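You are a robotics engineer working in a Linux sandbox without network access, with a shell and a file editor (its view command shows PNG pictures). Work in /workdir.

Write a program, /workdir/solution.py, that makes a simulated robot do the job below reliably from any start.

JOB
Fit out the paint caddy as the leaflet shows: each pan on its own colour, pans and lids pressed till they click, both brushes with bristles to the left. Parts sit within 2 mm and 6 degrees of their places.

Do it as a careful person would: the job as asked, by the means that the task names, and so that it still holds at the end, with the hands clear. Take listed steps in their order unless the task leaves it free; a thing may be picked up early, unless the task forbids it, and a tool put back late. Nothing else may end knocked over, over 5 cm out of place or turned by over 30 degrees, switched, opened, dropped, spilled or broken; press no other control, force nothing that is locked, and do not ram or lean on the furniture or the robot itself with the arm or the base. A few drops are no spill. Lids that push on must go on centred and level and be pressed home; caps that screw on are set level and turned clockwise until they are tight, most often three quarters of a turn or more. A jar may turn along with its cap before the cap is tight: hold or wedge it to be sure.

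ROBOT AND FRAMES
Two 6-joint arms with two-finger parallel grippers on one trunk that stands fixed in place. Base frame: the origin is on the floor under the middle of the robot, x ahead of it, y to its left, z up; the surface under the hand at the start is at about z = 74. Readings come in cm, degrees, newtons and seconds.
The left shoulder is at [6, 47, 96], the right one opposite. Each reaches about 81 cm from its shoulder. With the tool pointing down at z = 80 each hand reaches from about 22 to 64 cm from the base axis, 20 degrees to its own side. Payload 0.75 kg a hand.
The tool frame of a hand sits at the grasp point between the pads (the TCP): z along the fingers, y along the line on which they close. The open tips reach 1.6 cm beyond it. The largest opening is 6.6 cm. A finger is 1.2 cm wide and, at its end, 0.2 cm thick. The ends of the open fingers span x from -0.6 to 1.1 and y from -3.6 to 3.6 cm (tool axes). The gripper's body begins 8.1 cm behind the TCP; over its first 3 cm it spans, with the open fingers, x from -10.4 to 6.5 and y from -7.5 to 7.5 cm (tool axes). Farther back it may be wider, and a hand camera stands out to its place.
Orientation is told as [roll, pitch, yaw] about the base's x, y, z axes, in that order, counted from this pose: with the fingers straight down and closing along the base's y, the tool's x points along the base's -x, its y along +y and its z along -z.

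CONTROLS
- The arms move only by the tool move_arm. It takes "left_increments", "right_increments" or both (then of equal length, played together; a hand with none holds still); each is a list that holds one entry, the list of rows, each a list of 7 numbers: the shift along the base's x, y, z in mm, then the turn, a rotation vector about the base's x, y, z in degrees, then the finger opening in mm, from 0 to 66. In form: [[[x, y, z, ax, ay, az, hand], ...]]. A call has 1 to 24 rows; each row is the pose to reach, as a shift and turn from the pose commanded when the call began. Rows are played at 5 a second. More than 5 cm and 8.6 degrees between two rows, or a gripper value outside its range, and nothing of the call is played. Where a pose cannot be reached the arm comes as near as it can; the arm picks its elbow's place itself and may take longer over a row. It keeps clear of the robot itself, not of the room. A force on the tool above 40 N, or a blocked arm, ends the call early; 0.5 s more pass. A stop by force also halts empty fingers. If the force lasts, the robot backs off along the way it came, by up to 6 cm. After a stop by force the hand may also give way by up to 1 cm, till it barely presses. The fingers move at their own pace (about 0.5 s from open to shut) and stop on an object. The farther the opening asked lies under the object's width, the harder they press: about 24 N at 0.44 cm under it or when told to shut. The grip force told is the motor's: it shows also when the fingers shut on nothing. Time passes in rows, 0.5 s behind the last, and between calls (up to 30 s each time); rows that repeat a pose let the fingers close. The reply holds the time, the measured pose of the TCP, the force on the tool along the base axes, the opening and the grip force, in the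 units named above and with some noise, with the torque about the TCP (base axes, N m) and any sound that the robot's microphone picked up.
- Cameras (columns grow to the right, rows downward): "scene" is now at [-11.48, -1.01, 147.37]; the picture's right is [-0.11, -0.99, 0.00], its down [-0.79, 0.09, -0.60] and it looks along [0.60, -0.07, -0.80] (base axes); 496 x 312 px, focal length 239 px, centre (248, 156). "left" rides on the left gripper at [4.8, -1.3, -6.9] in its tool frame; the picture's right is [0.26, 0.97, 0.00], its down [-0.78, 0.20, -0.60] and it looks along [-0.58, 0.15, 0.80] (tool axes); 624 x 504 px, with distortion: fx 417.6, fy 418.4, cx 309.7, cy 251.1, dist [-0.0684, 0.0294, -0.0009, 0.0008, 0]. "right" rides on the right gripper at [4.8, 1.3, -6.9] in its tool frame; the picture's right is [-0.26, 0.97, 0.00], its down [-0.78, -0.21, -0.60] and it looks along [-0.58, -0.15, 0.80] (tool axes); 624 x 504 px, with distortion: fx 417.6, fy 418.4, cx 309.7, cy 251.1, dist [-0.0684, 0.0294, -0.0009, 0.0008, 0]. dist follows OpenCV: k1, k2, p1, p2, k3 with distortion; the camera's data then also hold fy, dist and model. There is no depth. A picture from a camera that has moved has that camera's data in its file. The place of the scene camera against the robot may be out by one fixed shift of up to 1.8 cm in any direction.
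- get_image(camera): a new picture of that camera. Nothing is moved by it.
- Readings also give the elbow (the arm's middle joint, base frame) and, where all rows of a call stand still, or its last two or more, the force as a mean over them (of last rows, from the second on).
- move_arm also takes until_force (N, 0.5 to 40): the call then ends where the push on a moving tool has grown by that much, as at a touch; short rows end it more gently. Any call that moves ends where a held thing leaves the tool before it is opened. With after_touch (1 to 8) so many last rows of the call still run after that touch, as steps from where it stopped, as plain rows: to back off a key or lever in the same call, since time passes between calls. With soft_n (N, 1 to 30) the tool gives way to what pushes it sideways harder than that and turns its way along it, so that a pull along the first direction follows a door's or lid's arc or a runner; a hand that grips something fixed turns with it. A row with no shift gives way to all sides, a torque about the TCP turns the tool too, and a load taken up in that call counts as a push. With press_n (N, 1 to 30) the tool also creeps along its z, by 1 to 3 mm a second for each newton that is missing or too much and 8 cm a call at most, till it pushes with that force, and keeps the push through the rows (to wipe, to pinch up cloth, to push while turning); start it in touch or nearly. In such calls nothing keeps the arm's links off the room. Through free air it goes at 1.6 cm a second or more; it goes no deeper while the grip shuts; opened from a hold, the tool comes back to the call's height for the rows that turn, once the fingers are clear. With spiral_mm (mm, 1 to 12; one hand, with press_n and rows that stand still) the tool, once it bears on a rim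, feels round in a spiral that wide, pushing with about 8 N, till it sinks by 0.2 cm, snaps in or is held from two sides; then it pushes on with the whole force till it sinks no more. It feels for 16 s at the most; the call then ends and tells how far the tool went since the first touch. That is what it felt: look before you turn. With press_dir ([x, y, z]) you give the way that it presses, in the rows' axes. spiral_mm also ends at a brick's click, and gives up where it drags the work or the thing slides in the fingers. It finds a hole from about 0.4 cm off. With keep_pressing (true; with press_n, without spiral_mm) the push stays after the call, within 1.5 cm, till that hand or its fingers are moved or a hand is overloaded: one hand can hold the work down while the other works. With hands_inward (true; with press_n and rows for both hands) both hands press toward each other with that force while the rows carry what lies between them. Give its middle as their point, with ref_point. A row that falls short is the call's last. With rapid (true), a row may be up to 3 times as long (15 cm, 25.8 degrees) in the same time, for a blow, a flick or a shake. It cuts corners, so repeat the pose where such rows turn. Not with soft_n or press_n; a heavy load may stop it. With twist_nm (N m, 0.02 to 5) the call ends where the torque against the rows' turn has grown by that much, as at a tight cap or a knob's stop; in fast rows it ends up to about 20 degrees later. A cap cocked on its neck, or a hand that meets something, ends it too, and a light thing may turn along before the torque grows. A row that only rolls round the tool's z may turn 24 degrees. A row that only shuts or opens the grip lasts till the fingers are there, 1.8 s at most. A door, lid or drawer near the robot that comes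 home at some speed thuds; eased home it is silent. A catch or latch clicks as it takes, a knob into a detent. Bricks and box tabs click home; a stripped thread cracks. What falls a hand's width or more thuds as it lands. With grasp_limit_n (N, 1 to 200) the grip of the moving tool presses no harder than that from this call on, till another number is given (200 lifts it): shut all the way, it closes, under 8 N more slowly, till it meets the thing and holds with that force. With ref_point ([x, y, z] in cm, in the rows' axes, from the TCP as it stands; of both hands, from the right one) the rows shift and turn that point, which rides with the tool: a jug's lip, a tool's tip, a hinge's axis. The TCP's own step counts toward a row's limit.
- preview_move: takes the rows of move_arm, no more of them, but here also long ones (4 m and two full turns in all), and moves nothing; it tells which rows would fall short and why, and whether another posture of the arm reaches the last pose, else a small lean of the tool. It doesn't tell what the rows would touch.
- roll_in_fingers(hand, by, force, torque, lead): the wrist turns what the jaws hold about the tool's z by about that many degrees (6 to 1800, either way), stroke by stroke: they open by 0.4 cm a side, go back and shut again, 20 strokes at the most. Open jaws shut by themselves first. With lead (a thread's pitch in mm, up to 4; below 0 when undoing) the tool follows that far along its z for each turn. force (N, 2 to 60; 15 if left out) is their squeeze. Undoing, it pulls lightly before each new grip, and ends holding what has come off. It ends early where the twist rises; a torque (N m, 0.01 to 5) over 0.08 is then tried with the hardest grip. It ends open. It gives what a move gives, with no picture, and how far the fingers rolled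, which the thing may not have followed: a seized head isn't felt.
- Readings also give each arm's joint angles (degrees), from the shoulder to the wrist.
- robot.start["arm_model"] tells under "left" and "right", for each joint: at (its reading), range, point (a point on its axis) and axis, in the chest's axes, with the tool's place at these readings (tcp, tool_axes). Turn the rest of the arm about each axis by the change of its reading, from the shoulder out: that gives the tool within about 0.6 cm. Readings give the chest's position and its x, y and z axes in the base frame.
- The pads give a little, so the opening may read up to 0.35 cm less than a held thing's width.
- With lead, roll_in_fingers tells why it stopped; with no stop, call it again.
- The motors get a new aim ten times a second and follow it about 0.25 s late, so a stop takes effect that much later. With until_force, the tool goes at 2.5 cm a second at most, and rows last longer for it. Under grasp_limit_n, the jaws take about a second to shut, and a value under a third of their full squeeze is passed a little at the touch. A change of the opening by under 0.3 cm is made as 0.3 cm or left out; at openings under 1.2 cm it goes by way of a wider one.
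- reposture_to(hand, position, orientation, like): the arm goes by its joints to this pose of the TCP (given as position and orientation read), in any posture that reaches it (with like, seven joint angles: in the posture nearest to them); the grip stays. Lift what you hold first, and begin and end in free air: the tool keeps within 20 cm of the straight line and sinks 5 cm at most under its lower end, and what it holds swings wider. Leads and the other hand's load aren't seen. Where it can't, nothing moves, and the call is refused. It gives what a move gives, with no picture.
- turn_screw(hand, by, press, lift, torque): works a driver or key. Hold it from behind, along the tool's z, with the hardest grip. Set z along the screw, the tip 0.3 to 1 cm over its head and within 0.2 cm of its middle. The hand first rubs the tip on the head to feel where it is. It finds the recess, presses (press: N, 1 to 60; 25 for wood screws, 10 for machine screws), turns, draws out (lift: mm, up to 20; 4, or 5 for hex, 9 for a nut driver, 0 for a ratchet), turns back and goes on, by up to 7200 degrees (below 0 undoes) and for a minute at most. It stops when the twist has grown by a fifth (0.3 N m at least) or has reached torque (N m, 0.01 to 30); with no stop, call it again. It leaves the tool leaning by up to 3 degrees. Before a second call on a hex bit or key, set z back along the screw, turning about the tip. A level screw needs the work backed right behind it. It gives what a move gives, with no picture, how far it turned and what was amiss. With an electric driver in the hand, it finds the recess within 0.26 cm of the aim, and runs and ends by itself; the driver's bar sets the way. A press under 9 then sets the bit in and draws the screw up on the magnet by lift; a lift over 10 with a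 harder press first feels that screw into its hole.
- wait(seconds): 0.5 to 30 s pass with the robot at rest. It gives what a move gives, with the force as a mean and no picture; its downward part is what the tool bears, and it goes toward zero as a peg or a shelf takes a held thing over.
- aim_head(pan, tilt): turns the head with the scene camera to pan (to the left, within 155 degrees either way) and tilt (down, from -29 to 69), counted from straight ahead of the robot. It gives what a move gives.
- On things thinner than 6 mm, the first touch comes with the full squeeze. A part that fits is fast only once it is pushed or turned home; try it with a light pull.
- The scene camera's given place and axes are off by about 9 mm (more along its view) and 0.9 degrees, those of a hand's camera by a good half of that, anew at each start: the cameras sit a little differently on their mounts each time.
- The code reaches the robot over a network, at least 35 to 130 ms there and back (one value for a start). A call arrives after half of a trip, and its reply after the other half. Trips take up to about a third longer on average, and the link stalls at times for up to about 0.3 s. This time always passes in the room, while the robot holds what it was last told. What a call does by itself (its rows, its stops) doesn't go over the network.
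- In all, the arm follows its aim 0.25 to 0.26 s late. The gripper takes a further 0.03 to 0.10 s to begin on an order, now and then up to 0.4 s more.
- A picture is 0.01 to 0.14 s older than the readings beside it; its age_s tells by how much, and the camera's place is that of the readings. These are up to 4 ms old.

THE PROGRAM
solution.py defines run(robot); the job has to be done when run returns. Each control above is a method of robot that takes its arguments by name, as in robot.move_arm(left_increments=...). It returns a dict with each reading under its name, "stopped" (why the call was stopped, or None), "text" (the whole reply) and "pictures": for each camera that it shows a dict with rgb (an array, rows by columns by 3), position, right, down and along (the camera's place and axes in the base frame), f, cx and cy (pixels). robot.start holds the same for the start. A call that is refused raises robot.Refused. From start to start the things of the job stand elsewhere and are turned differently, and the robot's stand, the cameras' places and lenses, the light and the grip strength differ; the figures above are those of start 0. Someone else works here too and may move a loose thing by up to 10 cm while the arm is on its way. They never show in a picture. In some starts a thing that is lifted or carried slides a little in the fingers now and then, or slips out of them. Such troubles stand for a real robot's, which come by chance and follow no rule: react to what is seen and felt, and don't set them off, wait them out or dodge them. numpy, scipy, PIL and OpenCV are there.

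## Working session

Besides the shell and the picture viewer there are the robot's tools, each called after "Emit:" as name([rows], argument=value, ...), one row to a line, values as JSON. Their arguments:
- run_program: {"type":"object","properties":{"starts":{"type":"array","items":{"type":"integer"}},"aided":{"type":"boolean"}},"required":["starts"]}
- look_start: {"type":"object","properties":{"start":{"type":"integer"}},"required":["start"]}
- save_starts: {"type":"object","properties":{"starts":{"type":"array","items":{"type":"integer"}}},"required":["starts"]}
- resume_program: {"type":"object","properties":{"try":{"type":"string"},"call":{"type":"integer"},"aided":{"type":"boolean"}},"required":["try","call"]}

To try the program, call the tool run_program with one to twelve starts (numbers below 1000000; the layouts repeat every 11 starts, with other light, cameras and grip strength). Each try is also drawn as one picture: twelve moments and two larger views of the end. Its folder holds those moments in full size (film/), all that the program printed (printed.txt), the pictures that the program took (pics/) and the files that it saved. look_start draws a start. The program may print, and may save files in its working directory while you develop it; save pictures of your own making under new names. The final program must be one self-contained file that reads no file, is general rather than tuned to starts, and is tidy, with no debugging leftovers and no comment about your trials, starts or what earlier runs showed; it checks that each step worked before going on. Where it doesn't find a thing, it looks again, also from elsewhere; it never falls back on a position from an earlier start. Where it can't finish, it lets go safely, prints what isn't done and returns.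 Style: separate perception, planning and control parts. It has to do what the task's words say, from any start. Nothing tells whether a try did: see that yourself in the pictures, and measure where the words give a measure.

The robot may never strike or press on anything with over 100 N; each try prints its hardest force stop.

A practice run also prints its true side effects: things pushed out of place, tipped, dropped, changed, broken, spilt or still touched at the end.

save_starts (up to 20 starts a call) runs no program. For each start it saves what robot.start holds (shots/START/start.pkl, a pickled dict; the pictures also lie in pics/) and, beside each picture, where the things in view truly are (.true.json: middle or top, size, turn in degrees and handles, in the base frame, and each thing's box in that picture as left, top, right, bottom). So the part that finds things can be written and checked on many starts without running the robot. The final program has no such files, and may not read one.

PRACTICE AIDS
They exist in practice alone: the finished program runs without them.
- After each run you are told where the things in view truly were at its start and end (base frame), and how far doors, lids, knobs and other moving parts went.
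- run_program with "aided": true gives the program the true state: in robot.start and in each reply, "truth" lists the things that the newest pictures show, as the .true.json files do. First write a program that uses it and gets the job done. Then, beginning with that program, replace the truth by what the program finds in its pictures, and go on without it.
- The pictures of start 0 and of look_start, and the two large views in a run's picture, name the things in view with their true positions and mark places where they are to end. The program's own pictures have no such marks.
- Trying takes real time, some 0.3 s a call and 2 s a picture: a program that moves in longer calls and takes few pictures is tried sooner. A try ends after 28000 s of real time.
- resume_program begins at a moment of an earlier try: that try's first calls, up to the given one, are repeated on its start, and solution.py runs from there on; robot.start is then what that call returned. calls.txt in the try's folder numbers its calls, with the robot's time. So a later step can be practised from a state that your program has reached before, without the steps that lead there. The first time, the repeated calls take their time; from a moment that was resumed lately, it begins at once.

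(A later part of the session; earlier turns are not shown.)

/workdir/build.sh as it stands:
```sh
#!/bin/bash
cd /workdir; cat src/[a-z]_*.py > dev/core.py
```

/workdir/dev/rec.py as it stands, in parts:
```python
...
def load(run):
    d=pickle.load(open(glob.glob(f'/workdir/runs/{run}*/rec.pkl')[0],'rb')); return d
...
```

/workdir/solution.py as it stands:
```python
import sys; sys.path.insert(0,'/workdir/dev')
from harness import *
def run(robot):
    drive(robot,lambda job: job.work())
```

Emit:
run_program(starts=[79,80,81,82,83,84,85,86,87,88,89,90])

```text
start 79: the program ran to its end; ended at 878 s after 523 calls; force stops 0; side effects: none; picture: runs/032_start79/film.png
truly, at the start (base frame, cm): paint caddy middle [56.9, 8.0, 75.6], turned -88.0 degrees; steel water cup middle [38.5, 9.4, 75.8], turned -60.0 degrees; china mixing dish middle [37.1, -34.2, 74.9], turned 136.0 degrees; pocket brush middle [63.7, -23.0, 76.0], turned -168.0 degrees; steel water cup middle [53.5, -27.0, 75.8], turned -173.0 degrees; china mixing dish middle [39.9, -12.5, 74.9], turned -137.0 degrees; pocket brush middle [68.0, -22.0, 76.0], turned -168.0 degrees; white paint pan middle [51.0, 40.9, 74.8], turned -142.0 degrees; yellow paint pan middle [31.5, 32.2, 74.8], turned -125.0 degrees; orange paint pan middle [67.5, 32.6, 74.8], turned -11.0 degrees; red paint pan middle [55.5, 29.8, 74.8], turned 36.0 degrees; pink paint pan middle [63.9, 52.8, 74.8], turned -67.0 degrees; purple paint pan middle [39.5, 19.5, 74.8], turned -28.0 degrees; blue paint pan middle [57.8, 36.5, 74.8], turned 71.0 degrees; teal paint pan middle [69.8, 41.0, 74.8], turned 167.0 degrees; green paint pan middle [41.6, 32.6, 74.8], turned 165.0 degrees
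truly, at the end (base frame, cm): paint caddy middle [35.0, 2.5, 75.6], turned -89.0 degrees; steel water cup middle [40.7, -3.9, 77.1], turned -29.0 degrees; china mixing dish middle [33.3, -3.9, 76.2], turned -138.0 degrees; pocket brush middle [30.3, 8.0, 76.9], turned -179.0 degrees; steel water cup middle [40.8, -9.7, 77.1], turned -150.0 degrees; china mixing dish middle [33.3, -9.7, 76.2], turned -90.0 degrees; pocket brush middle [27.3, 7.9, 76.9], turned -179.0 degrees; white paint pan middle [40.7, 15.9, 76.1], turned 91.0 degrees; yellow paint pan middle [40.8, 13.0, 76.1], turned -89.0 degrees; orange paint pan middle [40.8, 10.1, 76.1], turned -89.0 degrees; red paint pan middle [40.8, 7.2, 76.1], turned -89.0 degrees; pink paint pan middle [40.9, 4.3, 76.1], turned -89.0 degrees; purple paint pan middle [40.9, 1.4, 76.1], turned -89.0 degrees; blue paint pan middle [34.7, 15.8, 76.1], turned -89.0 degrees; teal paint pan middle [34.8, 12.9, 76.1], turned 91.0 degrees; green paint pan middle [34.8, 10.0, 76.1], turned 91.0 degrees
Trying again: the fingers did not close on the purple
Trying again: a part is not where it was
The caddy is fitted out.

start 80: the program ran to its end; ended at 894 s after 530 calls; force stops 0; side effects: none; picture: runs/032_start80/film.png
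truly, at the start (base frame, cm): paint caddy middle [45.3, 10.9, 75.6], turned 35.0 degrees; steel water cup middle [47.5, -21.4, 75.8], turned 13.0 degrees; china mixing dish middle [58.8, -32.5, 74.9], turned 148.0 degrees; pocket brush middle [67.6, -14.2, 76.0], turned 149.0 degrees; steel water cup middle [36.8, -25.4, 75.8], turned -4.0 degrees; china mixing dish middle [30.5, -25.3, 74.9], turned 157.0 degrees; pocket brush middle [71.4, -16.4, 76.0], turned 149.0 degrees; white paint pan middle [54.9, 53.5, 74.8], turned -126.0 degrees; yellow paint pan middle [37.0, 41.2, 74.8], turned -53.0 degrees; orange paint pan middle [68.4, 40.6, 74.8], turned 175.0 degrees; red paint pan middle [47.4, 34.2, 74.8], turned 3.0 degrees; pink paint pan middle [72.3, 47.4, 74.8], turned -71.0 degrees; purple paint pan middle [32.3, 30.6, 74.8], turned 5.0 degrees; blue paint pan middle [53.5, 34.9, 74.8], turned 144.0 degrees; teal paint pan middle [55.7, 41.2, 74.8], turned -141.0 degrees; green paint pan middle [40.8, 36.0, 74.8], turned 53.0 degrees
truly, at the end (base frame, cm): paint caddy middle [34.0, 3.0, 75.6], turned -88.0 degrees; china mixing dish middle [32.7, -9.2, 76.2], turned -164.0 degrees; pocket brush middle [29.2, 8.4, 76.9], turned -178.0 degrees; china mixing dish middle [32.5, -3.5, 76.2], turned -136.0 degrees; pocket brush middle [26.2, 8.2, 76.9], turned -178.0 degrees; white paint pan middle [39.5, 16.5, 76.1], turned 92.0 degrees; yellow paint pan middle [39.6, 13.6, 76.1], turned -88.0 degrees; orange paint pan middle [39.7, 10.7, 76.1], turned 92.0 degrees; red paint pan middle [39.8, 7.8, 76.1], turned -88.0 degrees; pink paint pan middle [39.9, 4.9, 76.1], turned -88.0 degrees; purple paint pan middle [40.0, 2.0, 76.1], turned -88.0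 degrees; blue paint pan middle [33.5, 16.3, 76.1], turned 92.0 degrees; teal paint pan middle [33.6, 13.4, 76.1], turned 92.0 degrees; green paint pan middle [33.7, 10.5, 76.1], turned -88.0 degrees; gold paint pan middle [33.8, 7.6, 76.1], turned -88.0 degrees; brown paint pan middle [33.9, 4.7, 76.1], turned -89.0 degrees
The caddy is fitted out.

start 81: the program ran to its end; ended at 938 s after 524 calls; force stops 0; side effects: none; picture: runs/032_start81/film.png
truly, at the start (base frame, cm): paint caddy middle [55.0, 6.6, 75.6], turned -144.0 degrees; steel water cup middle [35.9, -16.9, 75.8], turned 168.0 degrees; china mixing dish middle [61.2, -25.5, 74.9], turned 18.0 degrees; pocket brush middle [67.5, -19.3, 76.0], turned 174.0 degrees; steel water cup middle [62.2, -13.9, 75.8], turned 2.0 degrees; china mixing dish middle [61.6, -40.9, 74.9], turned 108.0 degrees; pocket brush middle [71.9, -19.7, 76.0], turned 174.0 degrees; white paint pan middle [48.0, 59.9, 74.8], turned 67.0 degrees; yellow paint pan middle [38.0, 29.9, 74.8], turned -73.0 degrees; orange paint pan middle [67.1, 38.3, 74.8], turned -25.0 degrees; red paint pan middle [55.2, 28.8, 74.8], turned 7.0 degrees; pink paint pan middle [46.9, 45.0, 74.8], turned -108.0 degrees; purple paint pan middle [46.5, 25.8, 74.8], turned 94.0 degrees; blue paint pan middle [60.9, 32.6, 74.8], turned 113.0 degrees; teal paint pan middle [73.7, 45.5, 74.8], turned -55.0 degrees; green paint pan middle [44.7, 33.3, 74.8], turned -110.0 degrees
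truly, at the end (base frame, cm): paint caddy middle [33.8, 2.8, 75.6], turned -91.0 degrees; china mixing dish middle [31.8, -9.4, 76.2], turned -49.0 degrees; pocket brush middle [29.3, 8.5, 76.9], turned 178.0 degrees; steel water cup middle [39.3, -9.6, 77.1], turned 73.0 degrees; china mixing dish middle [31.9, -3.5, 76.2], turned -168.0 degrees; pocket brush middle [26.3, 8.5, 76.9], turned 179.0 degrees; white paint pan middle [40.0, 15.9, 76.1], turned -91.0 degrees; yellow paint pan middle [40.0, 13.0, 76.1], turned -91.0 degrees; orange paint pan middle [39.9, 10.1, 76.1], turned -91.0 degrees; red paint pan middle [39.8, 7.2, 76.1], turned -91.0 degrees; pink paint pan middle [39.8, 4.3, 76.1], turned 89.0 degrees; purple paint pan middle [39.7, 1.4, 76.1], turned 89.0 degrees; blue paint pan middle [34.0, 16.1, 76.1], turned 89.0 degrees; teal paint pan middle [34.0, 13.2, 76.1], turned 88.0 degrees; green paint pan middle [33.9, 10.3, 76.1], turned -91.0 degrees; gold paint pan middle [33.8, 7.4, 76.1], turned 89.0 degrees
Trying again: the left arm was stopped in row 6 (left hand): the held thing left the tool; the commanded pose is now the measured one
Trying again: the fingers did not close on the orange
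Trying again: a part is not where it was
The caddy is fitted out.

start 82: the program ran to its end; ended at 879 s after 533 calls; force stops 0; side effects: none; picture: runs/032_start82/film.png
truly, at the start (base frame, cm): paint caddy middle [47.8, 2.4, 75.6], turned -1.0 degrees; steel water cup middle [36.8, -34.2, 75.8], turned -126.0 degrees; china mixing dish middle [46.1, -41.6, 74.9], turned -141.0 degrees; pocket brush middle [66.4, -34.7, 76.0], turned -176.0 degrees; steel water cup middle [42.9, -12.2, 75.8], turned -103.0 degrees; china mixing dish middle [68.3, -21.6, 74.9], turned -25.0 degrees; pocket brush middle [70.7, -34.3, 76.0], turned -176.0 degrees; white paint pan middle [47.4, 31.2, 74.8], turned -138.0 degrees; orange paint pan middle [45.0, 16.8, 74.8], turned 138.0 degrees; red paint pan middle [51.1, 17.3, 74.8], turned -114.0 degrees; pink paint pan middle [62.9, 37.5, 74.8], turned -37.0 degrees; purple paint pan middle [27.7, 7.7, 74.8], turned -100.0 degrees; blue paint pan middle [49.3, 25.3, 74.8], turned -86.0 degrees; teal paint pan middle [51.3, 36.9, 74.8], turned -107.0 degrees; green paint pan middle [35.6, 22.5, 74.8], turned 70.0 degrees; gold paint pan middle [57.6, 24.6, 74.8], turned -78.0 degrees
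truly, at the end (base frame, cm): paint caddy middle [34.2, 2.2, 75.6], turned -88.0 degrees; china mixing dish middle [32.7, -4.2, 76.2], turned -42.0 degrees; pocket brush middle [29.4, 7.6, 76.9], turned -178.0 degrees; steel water cup middle [40.3, -9.8, 77.1], turned -102.0 degrees; china mixing dish middle [32.8, -10.0, 76.2], turned 45.0 degrees; pocket brush middle [26.3, 7.5, 76.9], turned -178.0 degrees; white paint pan middle [39.7, 15.7, 76.1], turned 92.0 degrees; yellow paint pan middle [39.8, 12.8, 76.1], turned -88.0 degrees; orange paint pan middle [39.9, 9.9, 76.1], turned 92.0 degrees; red paint pan middle [40.0, 7.0, 76.1], turned -88.0 degrees; pink paint pan middle [40.1, 4.1, 76.1], turned -88.0 degrees; purple paint pan middle [40.1, 1.2, 76.1], turned 92.0 degrees; blue paint pan middle [33.7, 15.5, 76.1], turned -88.0 degrees; teal paint pan middle [33.8, 12.6, 76.1], turned -88.0 degrees; green paint pan middle [33.9, 9.7, 76.1], turned 92.0 degrees; gold paint pan middle [34.0, 6.8, 76.1], turned -88.0 degrees
The caddy is fitted out.

start 83: the program ran to its end; ended at 939 s after 535 calls; force stops 0; side effects: none; picture: runs/032_start83/film.png
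truly, at the start (base frame, cm): paint caddy middle [55.3, 1.0, 75.6], turned -6.0 degrees; steel water cup middle [67.1, -38.9, 75.8], turned 162.0 degrees; china mixing dish middle [66.1, -26.3, 74.9], turned 137.0 degrees; pocket brush middle [72.0, -26.4, 76.0], turned 177.0 degrees; steel water cup middle [56.1, -18.6, 75.8], turned 78.0 degrees; china mixing dish middle [64.0, -48.1, 74.9], turned -113.0 degrees; pocket brush middle [76.4, -26.5, 76.0], turned 177.0 degrees; white paint pan middle [43.5, 47.1, 74.8], turned 145.0 degrees; yellow paint pan middle [32.9, 33.0, 74.8], turned -106.0 degrees; orange paint pan middle [53.7, 30.4, 74.8], turned -123.0 degrees; red paint pan middle [59.4, 18.9, 74.8], turned 108.0 degrees; pink paint pan middle [62.9, 45.6, 74.8], turned 74.0 degrees; purple paint pan middle [32.1, 12.5, 74.8], turned 28.0 degrees; blue paint pan middle [53.9, 21.5, 74.8], turned 94.0 degrees; teal paint pan middle [63.9, 27.2, 74.8], turned 139.0 degrees; green paint pan middle [39.1, 24.6, 74.8], turned 71.0 degrees
truly, at the end (base frame, cm): paint caddy middle [33.5, 2.8, 75.6], turned -86.0 degrees; steel water cup middle [40.0, -9.0, 77.1], turned -107.0 degrees; china mixing dish middle [32.6, -9.5, 76.2], turned -149.0 degrees; pocket brush middle [28.6, 8.0, 76.9], turned -176.0 degrees; china mixing dish middle [32.2, -3.8, 76.2], turned -16.0 degrees; pocket brush middle [25.6, 7.7, 76.9], turned -176.0 degrees; white paint pan middle [38.6, 16.5, 76.1], turned 94.0 degrees; yellow paint pan middle [38.8, 13.6, 76.1], turned -87.0 degrees; orange paint pan middle [39.0, 10.7, 76.1], turned 93.0 degrees; red paint pan middle [39.2, 7.8, 76.1], turned 94.0 degrees; pink paint pan middle [39.4, 4.9, 76.1], turned -87.0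 degrees; purple paint pan middle [39.5, 2.0, 76.1], turned -86.0 degrees; blue paint pan middle [32.6, 16.1, 76.1], turned 94.0 degrees; teal paint pan middle [32.8, 13.2, 76.1], turned 94.0 degrees; green paint pan middle [33.0, 10.3, 76.1], turned 94.0 degrees; gold paint pan middle [33.2, 7.4, 76.1], turned -86.0 degrees
Trying again: the fingers did not close on the brown
Trying again: a part is not where it was
The caddy is fitted out.

start 84: the program ran to its end; ended at 926 s after 556 calls; force stops 0; side effects: none; picture: runs/032_start84/film.png
truly, at the start (base frame, cm): paint caddy middle [55.1, -8.7, 75.6], turned 91.0 degrees; steel water cup middle [70.2, -23.8, 75.8], turned 44.0 degrees; china mixing dish middle [34.1, -37.4, 74.9], turned 84.0 degrees; pocket brush middle [61.1, -37.0, 76.0], turned 176.0 degrees; steel water cup middle [32.9, -11.6, 75.8], turned -121.0 degrees; china mixing dish middle [72.2, -54.4, 74.9], turned -156.0 degrees; pocket brush middle [65.5, -37.2, 76.0], turned 176.0 degrees; white paint pan middle [53.3, 33.0, 74.8], turned -120.0 degrees; yellow paint pan middle [44.9, 28.5, 74.8], turned -60.0 degrees; orange paint pan middle [63.2, 25.2, 74.8], turned -9.0 degrees; red paint pan middle [51.7, 12.4, 74.8], turned -102.0 degrees; pink paint pan middle [61.4, 33.0, 74.8], turned -48.0 degrees; purple paint pan middle [41.6, 10.5, 74.8], turned 91.0 degrees; blue paint pan middle [57.7, 18.8, 74.8], turned -104.0 degrees; teal paint pan middle [72.5, 29.0, 74.8], turned 168.0 degrees; green paint pan middle [45.6, 16.3, 74.8], turned 173.0 degrees
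truly, at the end (base frame, cm): paint caddy middle [34.1, 2.5, 75.6], turned -88.0 degrees; china mixing dish middle [32.6, -3.9, 76.2], turned 169.0 degrees; pocket brush middle [29.3, 7.9, 76.9], turned -178.0 degrees; china mixing dish middle [32.8, -9.8, 76.2], turned -49.0 degrees; pocket brush middle [26.2, 7.8, 76.9], turned -178.0 degrees; white paint pan middle [39.6, 16.0, 76.1], turned 92.0 degrees; yellow paint pan middle [39.7, 13.1, 76.1], turned -88.0 degrees; orange paint pan middle [39.8, 10.2, 76.1], turned -88.0 degrees; red paint pan middle [39.9, 7.3, 76.1], turned -88.0 degrees; pink paint pan middle [40.0, 4.4, 76.1], turned -88.0 degrees; purple paint pan middle [40.1, 1.5, 76.1], turned 92.0 degrees; blue paint pan middle [33.6, 15.8, 76.1], turned -88.0 degrees; teal paint pan middle [33.7, 12.9, 76.1], turned 92.0 degrees; green paint pan middle [33.8, 10.0, 76.1], turned 92.0 degrees; gold paint pan middle [33.9, 7.1, 76.1], turned 92.0 degrees; brown paint pan middle [34.0, 4.2, 76.1], turned 92.0 degrees
The caddy is fitted out.

start 85: the program ran to its end; ended at 830 s after 476 calls; force stops 0; side effects: none; picture: runs/032_start85/film.png
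truly, at the start (base frame, cm): paint caddy middle [60.4, 2.0, 75.6], turned -88.0 degrees; steel water cup middle [41.3, -19.9, 75.8], turned 157.0 degrees; china mixing dish middle [52.3, -21.1, 74.9], turned 46.0 degrees; pocket brush middle [70.1, -30.9, 76.0], turned -178.0 degrees; steel water cup middle [43.0, -8.5, 75.8], turned 121.0 degrees; china mixing dish middle [41.0, -29.6, 74.9], turned -77.0 degrees; pocket brush middle [74.5, -30.7, 76.0], turned -178.0 degrees; white paint pan middle [48.8, 42.8, 74.8], turned 46.0 degrees; yellow paint pan middle [42.1, 33.9, 74.8], turned 111.0 degrees; orange paint pan middle [59.6, 29.0, 74.8], turned 102.0 degrees; red paint pan middle [46.2, 14.4, 74.8], turned -139.0 degrees; purple paint pan middle [37.1, 23.0, 74.8], turned -134.0 degrees; blue paint pan middle [47.7, 23.1, 74.8], turned -171.0 degrees; teal paint pan middle [66.3, 39.6, 74.8], turned -112.0 degrees; green paint pan middle [52.6, 22.9, 74.8], turned -106.0 degrees; gold paint pan middle [66.2, 26.6, 74.8], turned 158.0 degrees
truly, at the end (base frame, cm): paint caddy middle [33.6, 3.0, 75.6], turned -87.0 degrees; steel water cup middle [40.0, -8.9, 77.1], turned 167.0 degrees; china mixing dish middle [32.5, -9.3, 76.2], turned 65.0 degrees; pocket brush middle [28.7, 8.2, 76.9], turned -178.0 degrees; steel water cup middle [39.7, -3.2, 77.1], turned 167.0 degrees; china mixing dish middle [32.2, -3.4, 76.2], turned 19.0 degrees; pocket brush middle [25.7, 8.1, 76.9], turned -177.0 degrees; white paint pan middle [38.9, 16.6, 76.1], turned -87.0 degrees; yellow paint pan middle [39.0, 13.7, 76.1], turned 93.0 degrees; orange paint pan middle [39.2, 10.8, 76.1], turned 93.0 degrees; red paint pan middle [39.3, 7.9, 76.1], turned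 -87.0 degrees; pink paint pan middle [39.5, 5.0, 76.1], turned 93.0 degrees; purple paint pan middle [39.6, 2.1, 76.1], turned 93.0 degrees; blue paint pan middle [32.9, 16.3, 76.1], turned 93.0 degrees; teal paint pan middle [33.0, 13.4, 76.1], turned -87.0 degrees; green paint pan middle [33.2, 10.5, 76.1], turned -87.0 degrees
Trying again: the fingers did not close on the yellow
Trying again: a part is not where it was
The caddy is fitted out.

start 86: the program ran to its end; ended at 884 s after 514 calls; force stops 0; side effects: none; picture: runs/032_start86/film.png
truly, at the start (base frame, cm): paint caddy middle [43.9, -6.1, 75.6], turned 5.0 degrees; steel water cup middle [41.8, -47.2, 75.8], turned -104.0 degrees; china mixing dish middle [34.3, -41.7, 74.9], turned 108.0 degrees; pocket brush middle [64.4, -33.0, 76.0], turned 156.0 degrees; steel water cup middle [51.6, -33.1, 75.8], turned -165.0 degrees; china mixing dish middle [31.5, -28.7, 74.9], turned -88.0 degrees; pocket brush middle [68.5, -34.7, 76.0], turned 156.0 degrees; white paint pan middle [45.9, 39.9, 74.8], turned 176.0 degrees; yellow paint pan middle [29.8, 27.1, 74.8], turned -109.0 degrees; orange paint pan middle [55.6, 22.0, 74.8], turned 152.0 degrees; red paint pan middle [43.7, 9.3, 74.8], turned 23.0 degrees; pink paint pan middle [52.6, 40.2, 74.8], turned -37.0 degrees; purple paint pan middle [49.2, 15.7, 74.8], turned 163.0 degrees; blue paint pan middle [40.2, 16.8, 74.8], turned 0.0 degrees; teal paint pan middle [66.6, 32.6, 74.8], turned 106.0 degrees; green paint pan middle [43.4, 27.2, 74.8], turned 5.0 degrees
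truly, at the end (base frame, cm): paint caddy middle [33.5, 2.4, 75.6], turned -89.0 degrees; china mixing dish middle [31.9, -4.0, 76.2], turned -158.0 degrees; pocket brush middle [28.8, 7.8, 76.9], turned -179.0 degrees; china mixing dish middle [32.0, -9.7, 76.2], turned -76.0 degrees; pocket brush middle [25.8, 7.8, 76.9], turned -179.0 degrees; white paint pan middle [39.2, 15.8, 76.1], turned 91.0 degrees; yellow paint pan middle [39.3, 12.9, 76.1], turned -89.0 degrees; orange paint pan middle [39.3, 10.0, 76.1], turned 91.0 degrees; red paint pan middle [39.4, 7.1, 76.1], turned 91.0 degrees; pink paint pan middle [39.4, 4.2, 76.1], turned -89.0 degrees; purple paint pan middle [39.5, 1.3, 76.1], turned 91.0 degrees; blue paint pan middle [33.2, 15.7, 76.1], turned -89.0 degrees; teal paint pan middle [33.3, 12.8, 76.1], turned 91.0 degrees; green paint pan middle [33.3, 9.9, 76.1], turned -89.0 degrees; gold paint pan middle [33.4, 7.0, 76.1], turned 91.0 degrees; brown paint pan middle [33.4, 4.1, 76.1], turned 91.0 degrees
Trying again: the fingers did not close on the caddy
The caddy is fitted out.

start 87: the program ran to its end; ended at 955 s after 553 calls; force stops 0; side effects: none; picture: runs/032_start87/film.png
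truly, at the start (base frame, cm): paint caddy middle [51.3, -2.5, 75.6], turned -2.0 degrees; steel water cup middle [41.4, -35.2, 75.8], turned -26.0 degrees; china mixing dish middle [28.3, -28.6, 74.9], turned 115.0 degrees; pocket brush middle [61.0, -35.0, 76.0], turned -172.0 degrees; steel water cup middle [66.7, -20.1, 75.8], turned 33.0 degrees; china mixing dish middle [75.0, -36.1, 74.9], turned -142.0 degrees; pocket brush middle [65.3, -34.3, 76.0], turned -172.0 degrees; white paint pan middle [53.2, 48.4, 74.8], turned -40.0 degrees; yellow paint pan middle [34.3, 32.1, 74.8], turned 162.0 degrees; orange paint pan middle [57.1, 30.5, 74.8], turned -132.0 degrees; red paint pan middle [55.6, 12.4, 74.8], turned -79.0 degrees; pink paint pan middle [56.2, 40.4, 74.8], turned 120.0 degrees; purple paint pan middle [41.6, 18.6, 74.8], turned 22.0 degrees; blue paint pan middle [51.0, 25.1, 74.8], turned -29.0 degrees; teal paint pan middle [74.1, 27.9, 74.8], turned -62.0 degrees; green paint pan middle [36.0, 14.8, 74.8], turned -43.0 degrees
truly, at the end (base frame, cm): paint caddy middle [33.5, 2.3, 75.6], turned -91.0 degrees; steel water cup middle [39.1, -4.2, 77.1], turned -1.0 degrees; china mixing dish middle [31.6, -4.1, 76.2], turned -166.0 degrees; pocket brush middle [28.9, 7.9, 76.9], turned 178.0 degrees; steel water cup middle [39.1, -10.0, 77.1], turned 100.0 degrees; china mixing dish middle [31.5, -9.9, 76.2], turned -76.0 degrees; pocket brush middle [26.0, 8.0, 76.9], turned 179.0 degrees; white paint pan middle [39.7, 15.5, 76.1], turned -91.0 degrees; yellow paint pan middle [39.7, 12.6, 76.1], turned 89.0 degrees; orange paint pan middle [39.6, 9.7, 76.1], turned 89.0 degrees; red paint pan middle [39.6, 6.8, 76.1], turned -92.0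 degrees; pink paint pan middle [39.5, 3.9, 76.1], turned 89.0 degrees; purple paint pan middle [39.4, 1.0, 76.1], turned 89.0 degrees; blue paint pan middle [33.8, 15.6, 76.1], turned -91.0 degrees; teal paint pan middle [33.7, 12.7, 76.1], turned 89.0 degrees; green paint pan middle [33.6, 9.8, 76.1], turned -91.0 degrees
Trying again: the fingers did not close on the caddy
The caddy is fitted out.

start 88: the program ran to its end; ended at 820 s after 463 calls; force stops 0; side effects: none; picture: runs/032_start88/film.png
truly, at the start (base frame, cm): paint caddy middle [47.9, -3.4, 75.6], turned -95.0 degrees; steel water cup middle [47.0, -39.5, 75.8], turned -2.0 degrees; china mixing dish middle [48.0, -33.5, 74.9], turned 165.0 degrees; pocket brush middle [70.2, -23.7, 76.0], turned -178.0 degrees; steel water cup middle [48.1, -24.9, 75.8], turned 90.0 degrees; china mixing dish middle [53.0, -48.3, 74.9], turned 135.0 degrees; pocket brush middle [74.5, -23.5, 76.0], turned -178.0 degrees; white paint pan middle [46.8, 34.5, 74.8], turned -165.0 degrees; yellow paint pan middle [34.7, 33.8, 74.8], turned 124.0 degrees; orange paint pan middle [55.4, 21.3, 74.8], turned -80.0 degrees; red paint pan middle [47.8, 18.9, 74.8], turned 125.0 degrees; pink paint pan middle [48.4, 43.7, 74.8], turned -109.0 degrees; purple paint pan middle [37.7, 25.8, 74.8], turned 96.0 degrees; blue paint pan middle [63.0, 24.0, 74.8], turned -102.0 degrees; teal paint pan middle [54.1, 37.1, 74.8], turned 131.0 degrees; green paint pan middle [40.9, 20.0, 74.8], turned -86.0 degrees
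truly, at the end (base frame, cm): paint caddy middle [33.7, 2.3, 75.6], turned -93.0 degrees; china mixing dish middle [31.7, -4.0, 76.2], turned -140.0 degrees; pocket brush middle [29.4, 8.1, 76.9], turned 178.0 degrees; steel water cup middle [39.0, -10.1, 77.1], turned 104.0 degrees; china mixing dish middle [31.4, -9.8, 76.2], turned 179.0 degrees; pocket brush middle [26.3, 8.1, 76.9], turned 178.0 degrees; white paint pan middle [40.3, 15.3, 76.1], turned 87.0 degrees; yellow paint pan middle [40.2, 12.4, 76.1], turned 88.0 degrees; orange paint pan middle [40.0, 9.6, 76.1], turned -93.0 degrees; red paint pan middle [39.9, 6.7, 76.1], turned 87.0 degrees; pink paint pan middle [39.8, 3.8, 76.1], turned 87.0 degrees; purple paint pan middle [39.6, 0.9, 76.1], turned 87.0 degrees; blue paint pan middle [34.3, 15.6, 76.1], turned -92.0 degrees; teal paint pan middle [34.2, 12.7, 76.1], turned 87.0 degrees; green paint pan middle [34.0, 9.8, 76.1], turned -93.0 degrees; gold paint pan middle [33.9, 6.9, 76.1], turned -93.0 degrees
The caddy is fitted out.

start 89: the program ran to its end; ended at 851 s after 487 calls; force stops 0; side effects: none; picture: runs/032_start89/film.png
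truly, at the start (base frame, cm): paint caddy middle [47.5, -4.2, 75.6], turned -82.0 degrees; steel water cup middle [65.2, -5.4, 75.8], turned 20.0 degrees; china mixing dish middle [51.0, -45.1, 74.9], turned 88.0 degrees; pocket brush middle [66.8, -31.8, 76.0], turned -158.0 degrees; steel water cup middle [40.8, -45.3, 75.8], turned -96.0 degrees; china mixing dish middle [63.2, -48.4, 74.9], turned -156.0 degrees; pocket brush middle [70.9, -30.0, 76.0], turned -158.0 degrees; white paint pan middle [52.7, 41.8, 74.8], turned -75.0 degrees; yellow paint pan middle [36.9, 32.4, 74.8], turned 85.0 degrees; orange paint pan middle [59.8, 28.2, 74.8], turned -119.0 degrees; red paint pan middle [58.0, 19.5, 74.8], turned -74.0 degrees; pink paint pan middle [60.2, 34.7, 74.8], turned -60.0 degrees; purple paint pan middle [33.5, 16.8, 74.8], turned 35.0 degrees; blue paint pan middle [46.5, 28.0, 74.8], turned 141.0 degrees; teal paint pan middle [68.2, 25.9, 74.8], turned 145.0 degrees; green paint pan middle [52.4, 23.2, 74.8], turned -156.0 degrees
truly, at the end (base frame, cm): paint caddy middle [33.9, 2.2, 75.6], turned -86.0 degrees; china mixing dish middle [32.6, -4.4, 76.2], turned 148.0 degrees; pocket brush middle [28.9, 7.3, 76.9], turned -177.0 degrees; china mixing dish middle [33.0, -10.1, 76.2], turned -40.0 degrees; pocket brush middle [25.9, 7.2, 76.9], turned -177.0 degrees; white paint pan middle [39.0, 15.8, 76.1], turned -86.0 degrees; yellow paint pan middle [39.1, 13.0, 76.1], turned 94.0 degrees; orange paint pan middle [39.3, 10.1, 76.1], turned 94.0 degrees; red paint pan middle [39.5, 7.2, 76.1], turned 94.0 degrees; pink paint pan middle [39.7, 4.3, 76.1], turned -86.0 degrees; purple paint pan middle [39.9, 1.4, 76.1], turned 94.0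 degrees; blue paint pan middle [33.0, 15.4, 76.1], turned 94.0 degrees; teal paint pan middle [33.2, 12.6, 76.1], turned 94.0 degrees; green paint pan middle [33.4, 9.7, 76.1], turned 94.0 degrees; gold paint pan middle [33.6, 6.8, 76.1], turned 94.0 degrees; brown paint pan middle [33.7, 3.9, 76.1], turned -86.0 degrees
The caddy is fitted out.

start 90: the program ran to its end; ended at 815 s after 484 calls; force stops 0; side effects: none; picture: runs/032_start90/film.png
truly, at the start (base frame, cm): paint caddy middle [56.9, 8.0, 75.6], turned -88.0 degrees; steel water cup middle [38.5, 9.4, 75.8], turned -60.0 degrees; china mixing dish middle [37.1, -34.2, 74.9], turned 136.0 degrees; pocket brush middle [63.7, -23.0, 76.0], turned -168.0 degrees; steel water cup middle [53.5, -27.0, 75.8], turned -173.0 degrees; china mixing dish middle [39.9, -12.5, 74.9], turned -137.0 degrees; pocket brush middle [68.0, -22.0, 76.0], turned -168.0 degrees; white paint pan middle [51.0, 40.9, 74.8], turned -142.0 degrees; yellow paint pan middle [31.5, 32.2, 74.8], turned -125.0 degrees; orange paint pan middle [67.5, 32.6, 74.8], turned -11.0 degrees; red paint pan middle [55.5, 29.8, 74.8], turned 36.0 degrees; purple paint pan middle [39.5, 19.5, 74.8], turned -28.0 degrees; blue paint pan middle [57.8, 36.5, 74.8], turned 71.0 degrees; teal paint pan middle [69.8, 41.0, 74.8], turned 167.0 degrees; green paint pan middle [41.6, 32.6, 74.8], turned 165.0 degrees; gold paint pan middle [69.8, 27.0, 74.8], turned -2.0 degrees
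truly, at the end (base frame, cm): paint caddy middle [34.5, 2.5, 75.6], turned -90.0 degrees; steel water cup middle [40.2, -4.0, 77.1], turned -31.0 degrees; china mixing dish middle [32.7, -3.8, 76.2], turned -138.0 degrees; pocket brush middle [30.0, 8.2, 76.9], turned 179.0 degrees; china mixing dish middle [32.7, -9.7, 76.2], turned -108.0 degrees; pocket brush middle [27.0, 8.2, 76.9], turned 179.0 degrees; white paint pan middle [40.6, 15.8, 76.1], turned 89.0 degrees; yellow paint pan middle [40.5, 12.9, 76.1], turned -91.0 degrees; orange paint pan middle [40.5, 10.0, 76.1], turned -90.0 degrees; red paint pan middle [40.5, 7.1, 76.1], turned -90.0 degrees; pink paint pan middle [40.5, 4.2, 76.1], turned -90.0 degrees; purple paint pan middle [40.4, 1.3, 76.1], turned -91.0 degrees; blue paint pan middle [34.6, 15.8, 76.1], turned -91.0 degrees; teal paint pan middle [34.5, 12.9, 76.1], turned 89.0 degrees; green paint pan middle [34.5, 10.0, 76.1], turned 89.0 degrees; gold paint pan middle [34.5, 7.1, 76.1], turned -90.0 degrees
Trying again: the fingers did not close on the caddy
The caddy is fitted out.
```

```bash
cd /workdir; cat tmp/ends.py; python3 tmp/ends.py 032; cat runs/032_start86/printed.txt | head; grep -n "TROUBLE\|TEXT" runs/032_start{81,86,87,90}/trace.txt | grep -v "snap\|click" | cut -c1-250
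```

```text
import sys,glob,cv2,numpy as np,json
run=sys.argv[1]; rows=[]
for d in sorted(glob.glob(f'/workdir/runs/{run}_start*')):
    pics=sorted(glob.glob(d+'/pics/*_right.png'),key=lambda p:int(p.split('/')[-1].split('_')[0]))
    f=cv2.imread(sorted(glob.glob(d+'/film/*.png'))[-1])
    h,w=f.shape[:2]
    crop=cv2.resize(f[int(h*.40):int(h*.64),int(w*.37):int(w*.61)],(312,252),interpolation=cv2.INTER_CUBIC)
    cv2.putText(crop,d[-2:] if d[-3]=='t' else d[-3:],(4,18),0,.6,(0,255,255),2)
    rows.append(np.hstack([crop]+[cv2.resize(cv2.imread(p),(312,252),interpolation=cv2.INTER_AREA) for p in (pics[-3],pics[-1])]))
if len(rows)%2: rows.append(rows[0]*0)
cv2.imwrite('/workdir/tmp/a.png',np.vstack([np.hstack(rows[i:i+2]) for i in range(0,len(rows),2)]))
Trying again: the fingers did not close on the caddy
The caddy is fitted out.
runs/032_start81/trace.txt:11:[96]    TEXT stopped in row 6 (left hand): the held thing left the tool; the commanded pose is now the measured one ['stopped in row 6 (left hand): the held thing left the tool; the commanded pose is now the measured one
runs/032_start81/trace.txt:12:[99] drag TROUBLE the left arm was stopped in row 6 (left hand): the held thing left the tool; the commanded pose is now the measured one
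runs/032_start81/trace.txt:40:[169] take TROUBLE the fingers did not close on the orange
runs/032_start81/trace.txt:41:[169] fill TROUBLE the fingers did not close on the orange
runs/032_start81/trace.txt:45:[175] fill TROUBLE a part is not where it was
runs/032_start86/trace.txt:20:[129] drag TROUBLE the fingers did not close on the caddy
runs/032_start87/trace.txt:17:[106] drag TROUBLE the fingers did not close on the caddy
runs/032_start90/trace.txt:18:[113] drag TROUBLE the fingers did not close on the caddy
```

View /workdir/tmp/a.png

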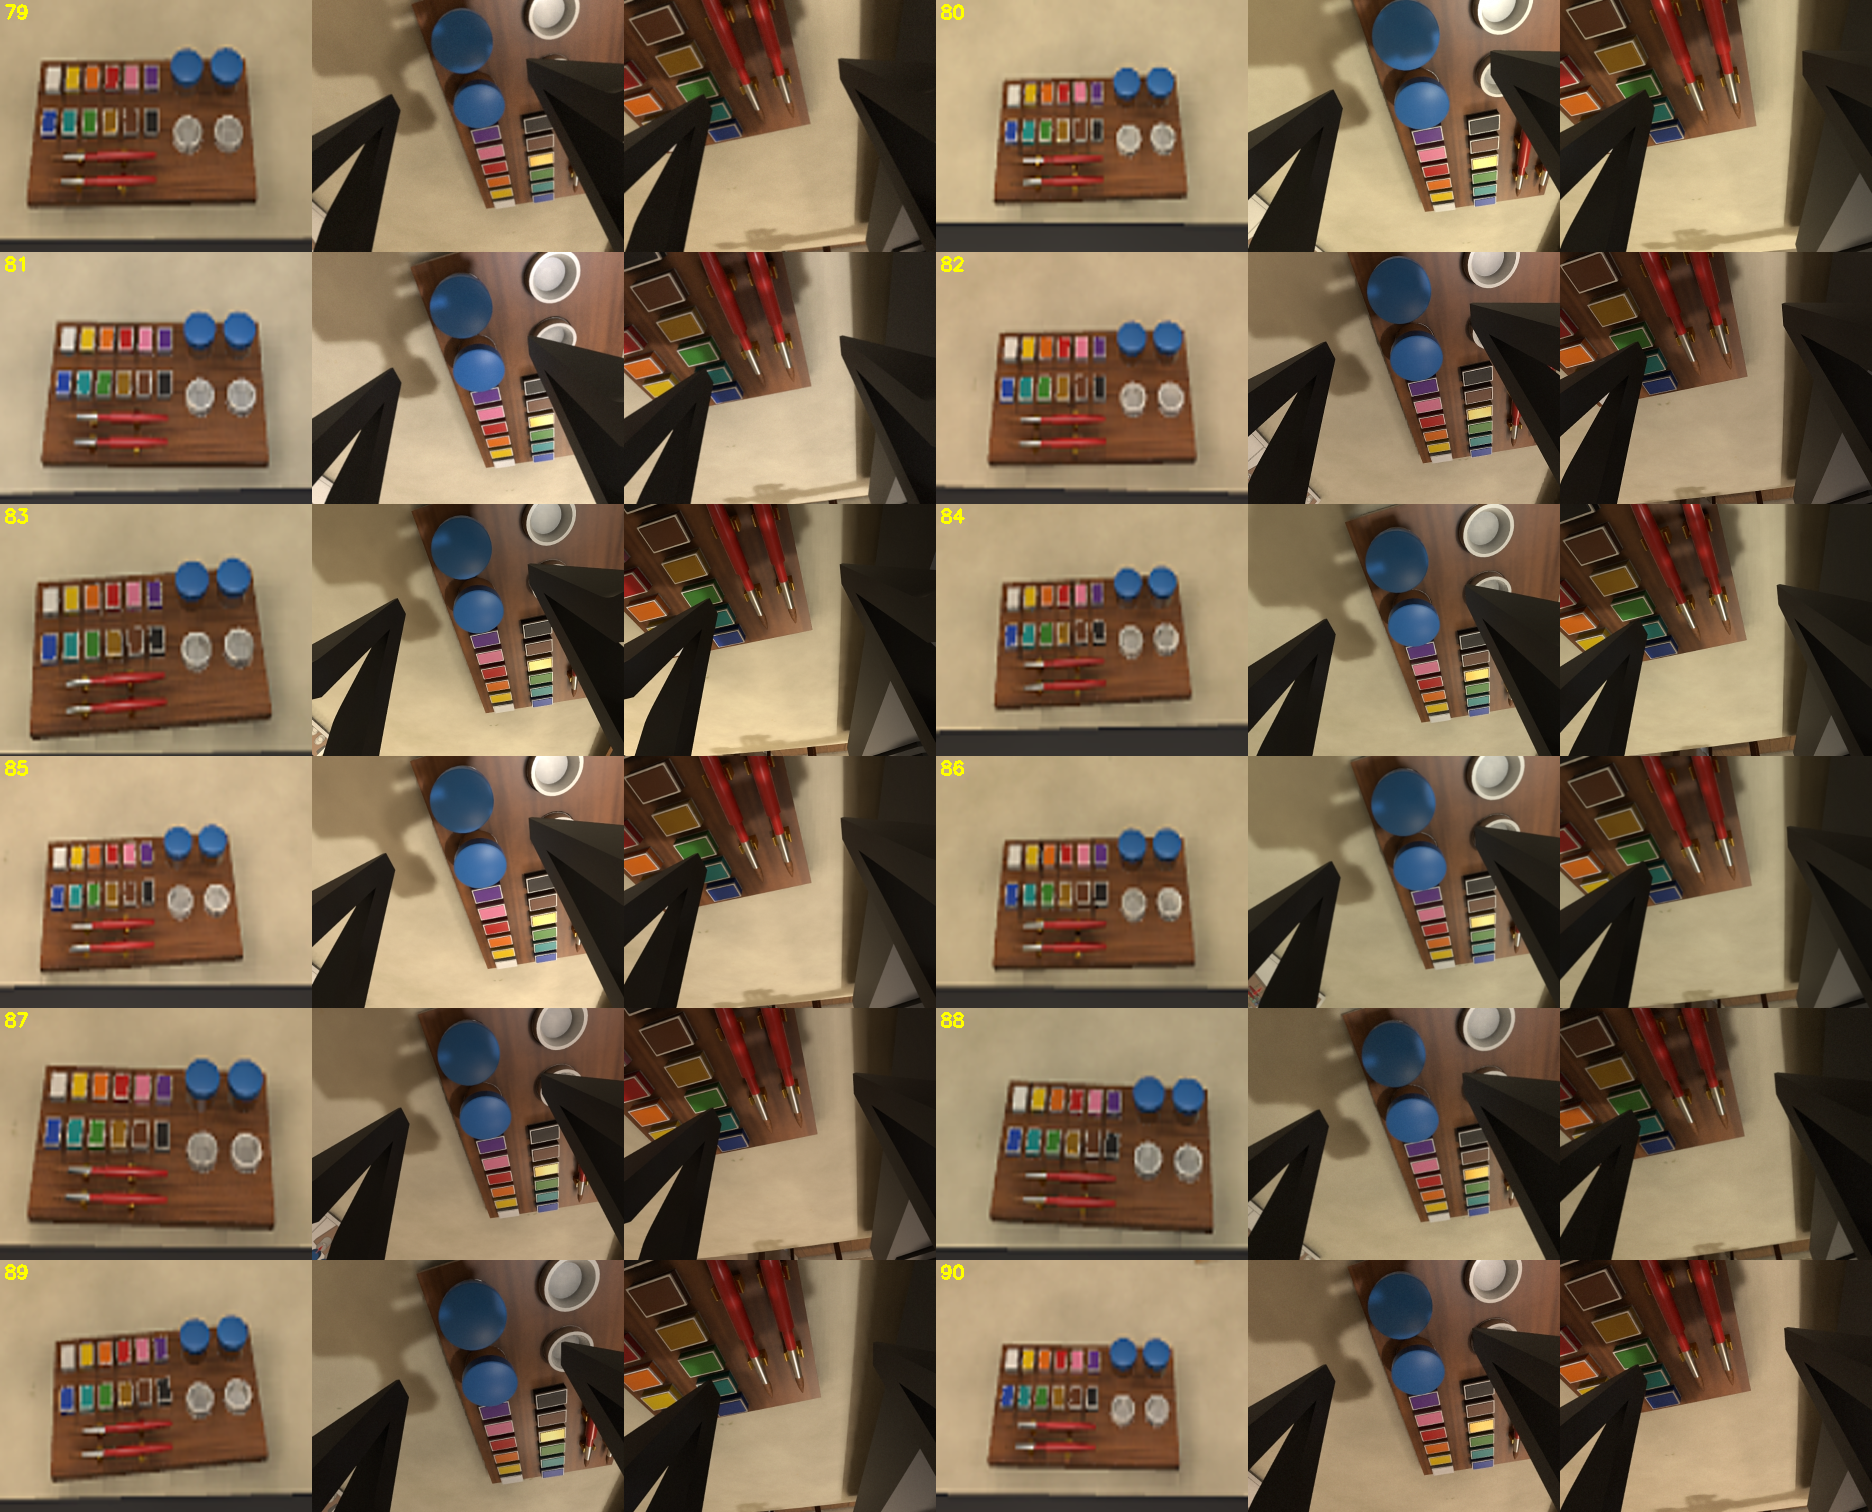

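```bash
cd /workdir; for s in 86 87 90 81; do echo == $s; grep -n -B4 -A6 "drag TROUBLE" runs/032_start$s/trace.txt | cut -c1-200; done; python3 - <<'E'
import sys; sys.path.insert(0,'/workdir/dev')
from rec import *
for s,n in ((86,129),(87,106),(90,113)):
    d=load(f'032_start{s}')
    for k,name,kw,o,t in d['log']:
        if n-7<=k<=n: print(s,k,name,{x:o[x] for x in o if x.endswith(('position','grip_width','wrist_force')) and not x.startswith('chest')})
E
```

```text
== 86
16-[108] sight (44.39,-6.36,75.80,5.1) truth []
17-[119] drag right got (33.69,2.26,75.80,-87.8)
18-[120] sight (33.69,2.17,75.80,-84.8) truth []
19-[123] sight (33.70,2.33,75.80,-85.0) truth []
20:[129] drag TROUBLE the fingers did not close on the caddy
21-[131] refind_caddy (40.42,3.81,75.80,-79.6) truth []
22-[133] sight (40.49,3.80,75.80,-79.6) truth []
23-[143] drag left got (34.06,2.32,75.80,-89.6)
24-[144] sight (34.13,2.30,75.80,-89.2) truth []
25-[144] CHECKPOINT home 144
26-[146] close_look white(46.6,39.9) s1.00 d43 -> white(46.5,39.9) s1.00 d18
== 87
13-[89] close_look red(56.1,13.3) s1.00 d51 -> red(56.0,12.7) s1.00 d18
14-[92] take red w3.09 lean 15 skew 0 off [-0.02  0.    0.06]
15-[97] set_down red(49.5,33.1) s1.00 d60
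16-[100] sight (51.82,-1.79,75.80,-2.0) truth []
17:[106] drag TROUBLE the fingers did not close on the caddy
18-[108] refind_caddy (51.83,6.07,75.80,-3.9) truth []
19-[111] sight (51.85,5.66,75.80,-3.6) truth []
20-[123] drag left got (34.54,2.43,75.80,-83.7)
21-[124] sight (35.10,2.50,75.80,-80.5) truth []
22-[126] sight (35.08,2.51,75.80,-80.5) truth []
23-[137] drag left got (33.98,2.35,75.80,-90.9)
== 90
14-[97] close_look purple(38.9,19.8) s1.00 d25 -> purple(38.8,19.5) s1.00 d18
15-[100] take purple w3.1 lean 0 skew 0 off [-0.04  0.    0.05]
16-[105] set_down purple(28.3,25.6) s1.00 d60
17-[107] sight (56.32,8.15,75.80,-87.5) truth []
18:[113] drag TROUBLE the fingers did not close on the caddy
19-[115] refind_caddy (49.30,10.30,75.80,-86.1) truth []
20-[117] sight (49.26,10.29,75.80,-86.2) truth []
21-[125] drag left got (33.41,2.35,75.80,-90.8)
22-[126] sight (34.02,2.30,75.80,-90.4) truth []
23-[126] CHECKPOINT home 126
24-[128] close_look white(50.3,41.1) s1.00 d40 -> white(50.2,41.1) s1.00 d18
== 81
8-[81] take cup w3.8 lean 0 skew 0 off [-0.01  0.   -0.02]
9-[86] set_down cup(36.0,-22.6) s1.00 d60
10-[89] sight (55.39,6.66,75.80,-144.5) truth []
11-[96]    TEXT stopped in row 6 (left hand): the held thing left the tool; the commanded pose is now the measured one ['stopped in row 6 (left hand): the held thing left the tool; the commanded pose 
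12:[99] drag TROUBLE the left arm was stopped in row 6 (left hand): the held thing left the tool; the commanded pose is now the measured one
13-[101] refind_caddy (34.25,1.64,75.80,-103.9) truth []
14-[103] sight (34.24,1.66,75.80,-103.9) truth []
15-[114] drag left got (33.57,2.13,75.80,-92.9)
16-[115] sight (33.33,2.08,75.80,-96.4) truth []
17-[117] sight (33.31,2.09,75.80,-96.4) truth []
18-[128] drag left got (34.31,2.58,75.80,-90.5)
86 122 move_arm {'left_position': [33.3, 4.56, 84.89], 'left_wrist_force': [-6.1, 10.6, 0.9], 'left_grip_width': 6.59, 'right_position': [30.73, -51.21, 100.2], 'right_wrist_force': [-5.2, 1.5, -2.9], 'right_grip_width': 6.61}
86 123 get_image {}
86 124 move_arm {'left_position': [33.49, 4.71, 78.13], 'left_wrist_force': [1.0, -1.1, 3.1], 'left_grip_width': 5.6, 'right_position': [30.76, -51.21, 100.24], 'right_wrist_force': [-3.3, 0.7, -2.3], 'right_grip_width': 6.61}
86 125 move_arm {'left_position': [33.62, 4.56, 77.45], 'left_wrist_force': [-10.9, 16.2, 14.0], 'left_grip_width': 5.69, 'right_position': [30.77, -51.22, 100.26], 'right_wrist_force': [-3.2, 1.9, -1.2], 'right_grip_width': 6.61}
86 126 move_arm {'left_position': [34.1, 4.82, 77.47], 'left_wrist_force': [-7.4, 11.8, 13.4], 'left_grip_width': 2.81, 'right_position': [30.78, -51.22, 100.26], 'right_wrist_force': [-3.0, 0.7, -1.6], 'right_grip_width': 6.61}
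86 127 move_arm {'left_position': [34.01, 4.9, 77.5], 'left_wrist_force': [-4.2, 6.4, -1.1], 'left_grip_width': 5.62, 'right_position': [30.79, -51.23, 100.28], 'right_wrist_force': [-2.4, 1.0, -0.5], 'right_grip_width': 6.61}
86 128 move_arm {'left_position': [34.18, 4.94, 81.5], 'left_wrist_force': [1.0, -0.1, -5.5], 'left_grip_width': 5.62, 'right_position': [30.8, -51.23, 100.28], 'right_wrist_force': [-3.6, 1.0, -1.0], 'right_grip_width': 6.61}
86 129 move_arm {'left_position': [33.95, 5.03, 85.27], 'left_wrist_force': [1.2, -1.3, -6.0], 'left_grip_width': 6.61, 'right_position': [30.81, -51.23, 100.29], 'right_wrist_force': [-1.9, 1.3, -2.2], 'right_grip_width': 6.61}
87 99 move_arm {'left_position': [31.0, 51.95, 100.1], 'left_wrist_force': [2.1, -0.9, -4.3], 'left_grip_width': 6.59, 'right_position': [49.77, -5.96, 84.45], 'right_wrist_force': [-13.5, -11.7, 0.2], 'right_grip_width': 6.6}
87 100 get_image {}
87 101 move_arm {'left_position': [31.01, 51.95, 100.14], 'left_wrist_force': [3.7, 0.7, -3.3], 'left_grip_width': 6.59, 'right_position': [49.92, -3.3, 78.21], 'right_wrist_force': [-9.8, -8.5, 3.3], 'right_grip_width': 5.6}
87 102 move_arm {'left_position': [30.98, 51.93, 100.17], 'left_wrist_force': [2.4, 1.1, -2.2], 'left_grip_width': 6.59, 'right_position': [50.01, -3.18, 77.35], 'right_wrist_force': [-11.7, -11.5, 9.3], 'right_grip_width': 5.63}
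87 103 move_arm {'left_position': [30.99, 51.93, 100.19], 'left_wrist_force': [3.5, 0.4, -2.5], 'left_grip_width': 6.59, 'right_position': [49.59, -2.63, 77.32], 'right_wrist_force': [-14.9, -12.6, 10.0], 'right_grip_width': 2.81}
87 104 move_arm {'left_position': [30.99, 51.93, 100.21], 'left_wrist_force': [2.0, -0.2, -2.5], 'left_grip_width': 6.59, 'right_position': [49.42, -2.58, 77.36], 'right_wrist_force': [-12.8, -10.8, 1.4], 'right_grip_width': 5.58}
87 105 move_arm {'left_position': [30.99, 51.93, 100.22], 'left_wrist_force': [2.4, 0.6, -2.6], 'left_grip_width': 6.59, 'right_position': [49.22, -4.11, 80.76], 'right_wrist_force': [13.3, 12.3, -5.3], 'right_grip_width': 5.58}
87 106 move_arm {'left_position': [31.02, 51.95, 100.22], 'left_wrist_force': [2.9, 0.5, -1.0], 'left_grip_width': 6.59, 'right_position': [49.29, -5.35, 84.52], 'right_wrist_force': [15.0, 12.2, -3.7], 'right_grip_width': 6.58}
90 106 move_arm {'left_position': [53.79, 8.89, 84.87], 'left_wrist_force': [-11.0, 11.2, 0.6], 'left_grip_width': 6.59, 'right_position': [31.67, -52.08, 100.1], 'right_wrist_force': [-2.1, 0.7, -0.5], 'right_grip_width': 6.59}
90 107 get_image {}
90 108 move_arm {'left_position': [56.27, 9.1, 78.65], 'left_wrist_force': [-11.5, 10.2, 3.3], 'left_grip_width': 5.59, 'right_position': [31.68, -52.09, 100.1], 'right_wrist_force': [-2.1, 0.3, 0.0], 'right_grip_width': 6.59}
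90 109 move_arm {'left_position': [56.6, 8.78, 77.86], 'left_wrist_force': [-12.7, 11.0, 7.4], 'left_grip_width': 5.57, 'right_position': [31.68, -52.09, 100.11], 'right_wrist_force': [-1.7, 0.4, -0.9], 'right_grip_width': 6.59}
90 110 move_arm {'left_position': [56.65, 8.78, 77.88], 'left_wrist_force': [-9.2, 6.7, 7.1], 'left_grip_width': 2.69, 'right_position': [31.68, -52.09, 100.11], 'right_wrist_force': [-2.4, 0.4, -1.5], 'right_grip_width': 6.59}
90 111 move_arm {'left_position': [56.64, 8.59, 77.84], 'left_wrist_force': [4.0, -5.0, 5.4], 'left_grip_width': 5.58, 'right_position': [31.69, -52.1, 100.11], 'right_wrist_force': [-1.4, 0.8, 0.1], 'right_grip_width': 6.59}
90 112 move_arm {'left_position': [54.8, 8.74, 81.26], 'left_wrist_force': [11.9, -10.8, -4.2], 'left_grip_width': 5.59, 'right_position': [31.69, -52.1, 100.11], 'right_wrist_force': [-1.2, 0.7, -0.3], 'right_grip_width': 6.59}
90 113 move_arm {'left_position': [53.75, 8.74, 84.91], 'left_wrist_force': [13.5, -12.8, -2.8], 'left_grip_width': 6.59, 'right_position': [31.69, -52.1, 100.11], 'right_wrist_force': [-1.2, 0.2, -0.7], 'right_grip_width': 6.59}
```

```bash
cd /workdir; ./build.sh && cp dev/core.py solution.py && cp solution.py tmp/solution_033.py; python3 tmp/unused.py; python3 -m pyflakes solution.py 2>&1 | head; grep -n "open(\|pickle\|/workdir\|truth" solution.py; awk 'length>140' solution.py | wc -l; wc -l solution.py
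```

```text
unused local name genexpr
unused local near held_white_edges
unused local sine brush_edges
unused local owner caddy_edges
unused local seated caddy_patches
unused local opening finger_hulls
unused local blade finger_hulls
unused local root finger_hulls
unused local opening hand_points
unused local back hand_points
unused local front hand_points
unused local thick hand_points
unused local self sample
unused local seen search_caddy
unused local clear search_caddy
unused local filled find_caddy
undefined self top
unused local xx __init__
unused local xy __init__
unused local yy __init__
unused local sizes __init__
unused local top pan_guesses
unused local onward fit_part
unused local caddy find_parts
unused local top find_perched
unused local middle fit_held
unused local origin play
unused local angles shortest_tour
unused local part forget
unused local but off_things
unused local span off_things
unused local final best_grip
unused local rise lifted
unused local inward lifted
unused local middle route
unused local points off_way
unused local way parts_in_way
unused local place corners
unused local goal press
150 6 2315
['            trial = pose(view.eye + (start[:3, 3] - view.eye) * scale, turn([0, 0, spin]) @ start[:3, :3])', '            cells = ((view.project(carry(trial, points)) + 0.5) / stride).astype(int) + pad', '                middle = view.project(carry(trial, points[inside]).mean(0))', '                best = (score.max(), pose(view.eye + swing @ (trial[:3, 3] - view.eye), swing @ trial[:3, :3]))', '                print("Giving up:", trouble)', '                print("Trying again:", trouble)', '        print("Not done: " + ", ".join(left) if left else "The caddy is fitted out.")']
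python3.13: No module named pyflakes
1
2315 solution.py
```

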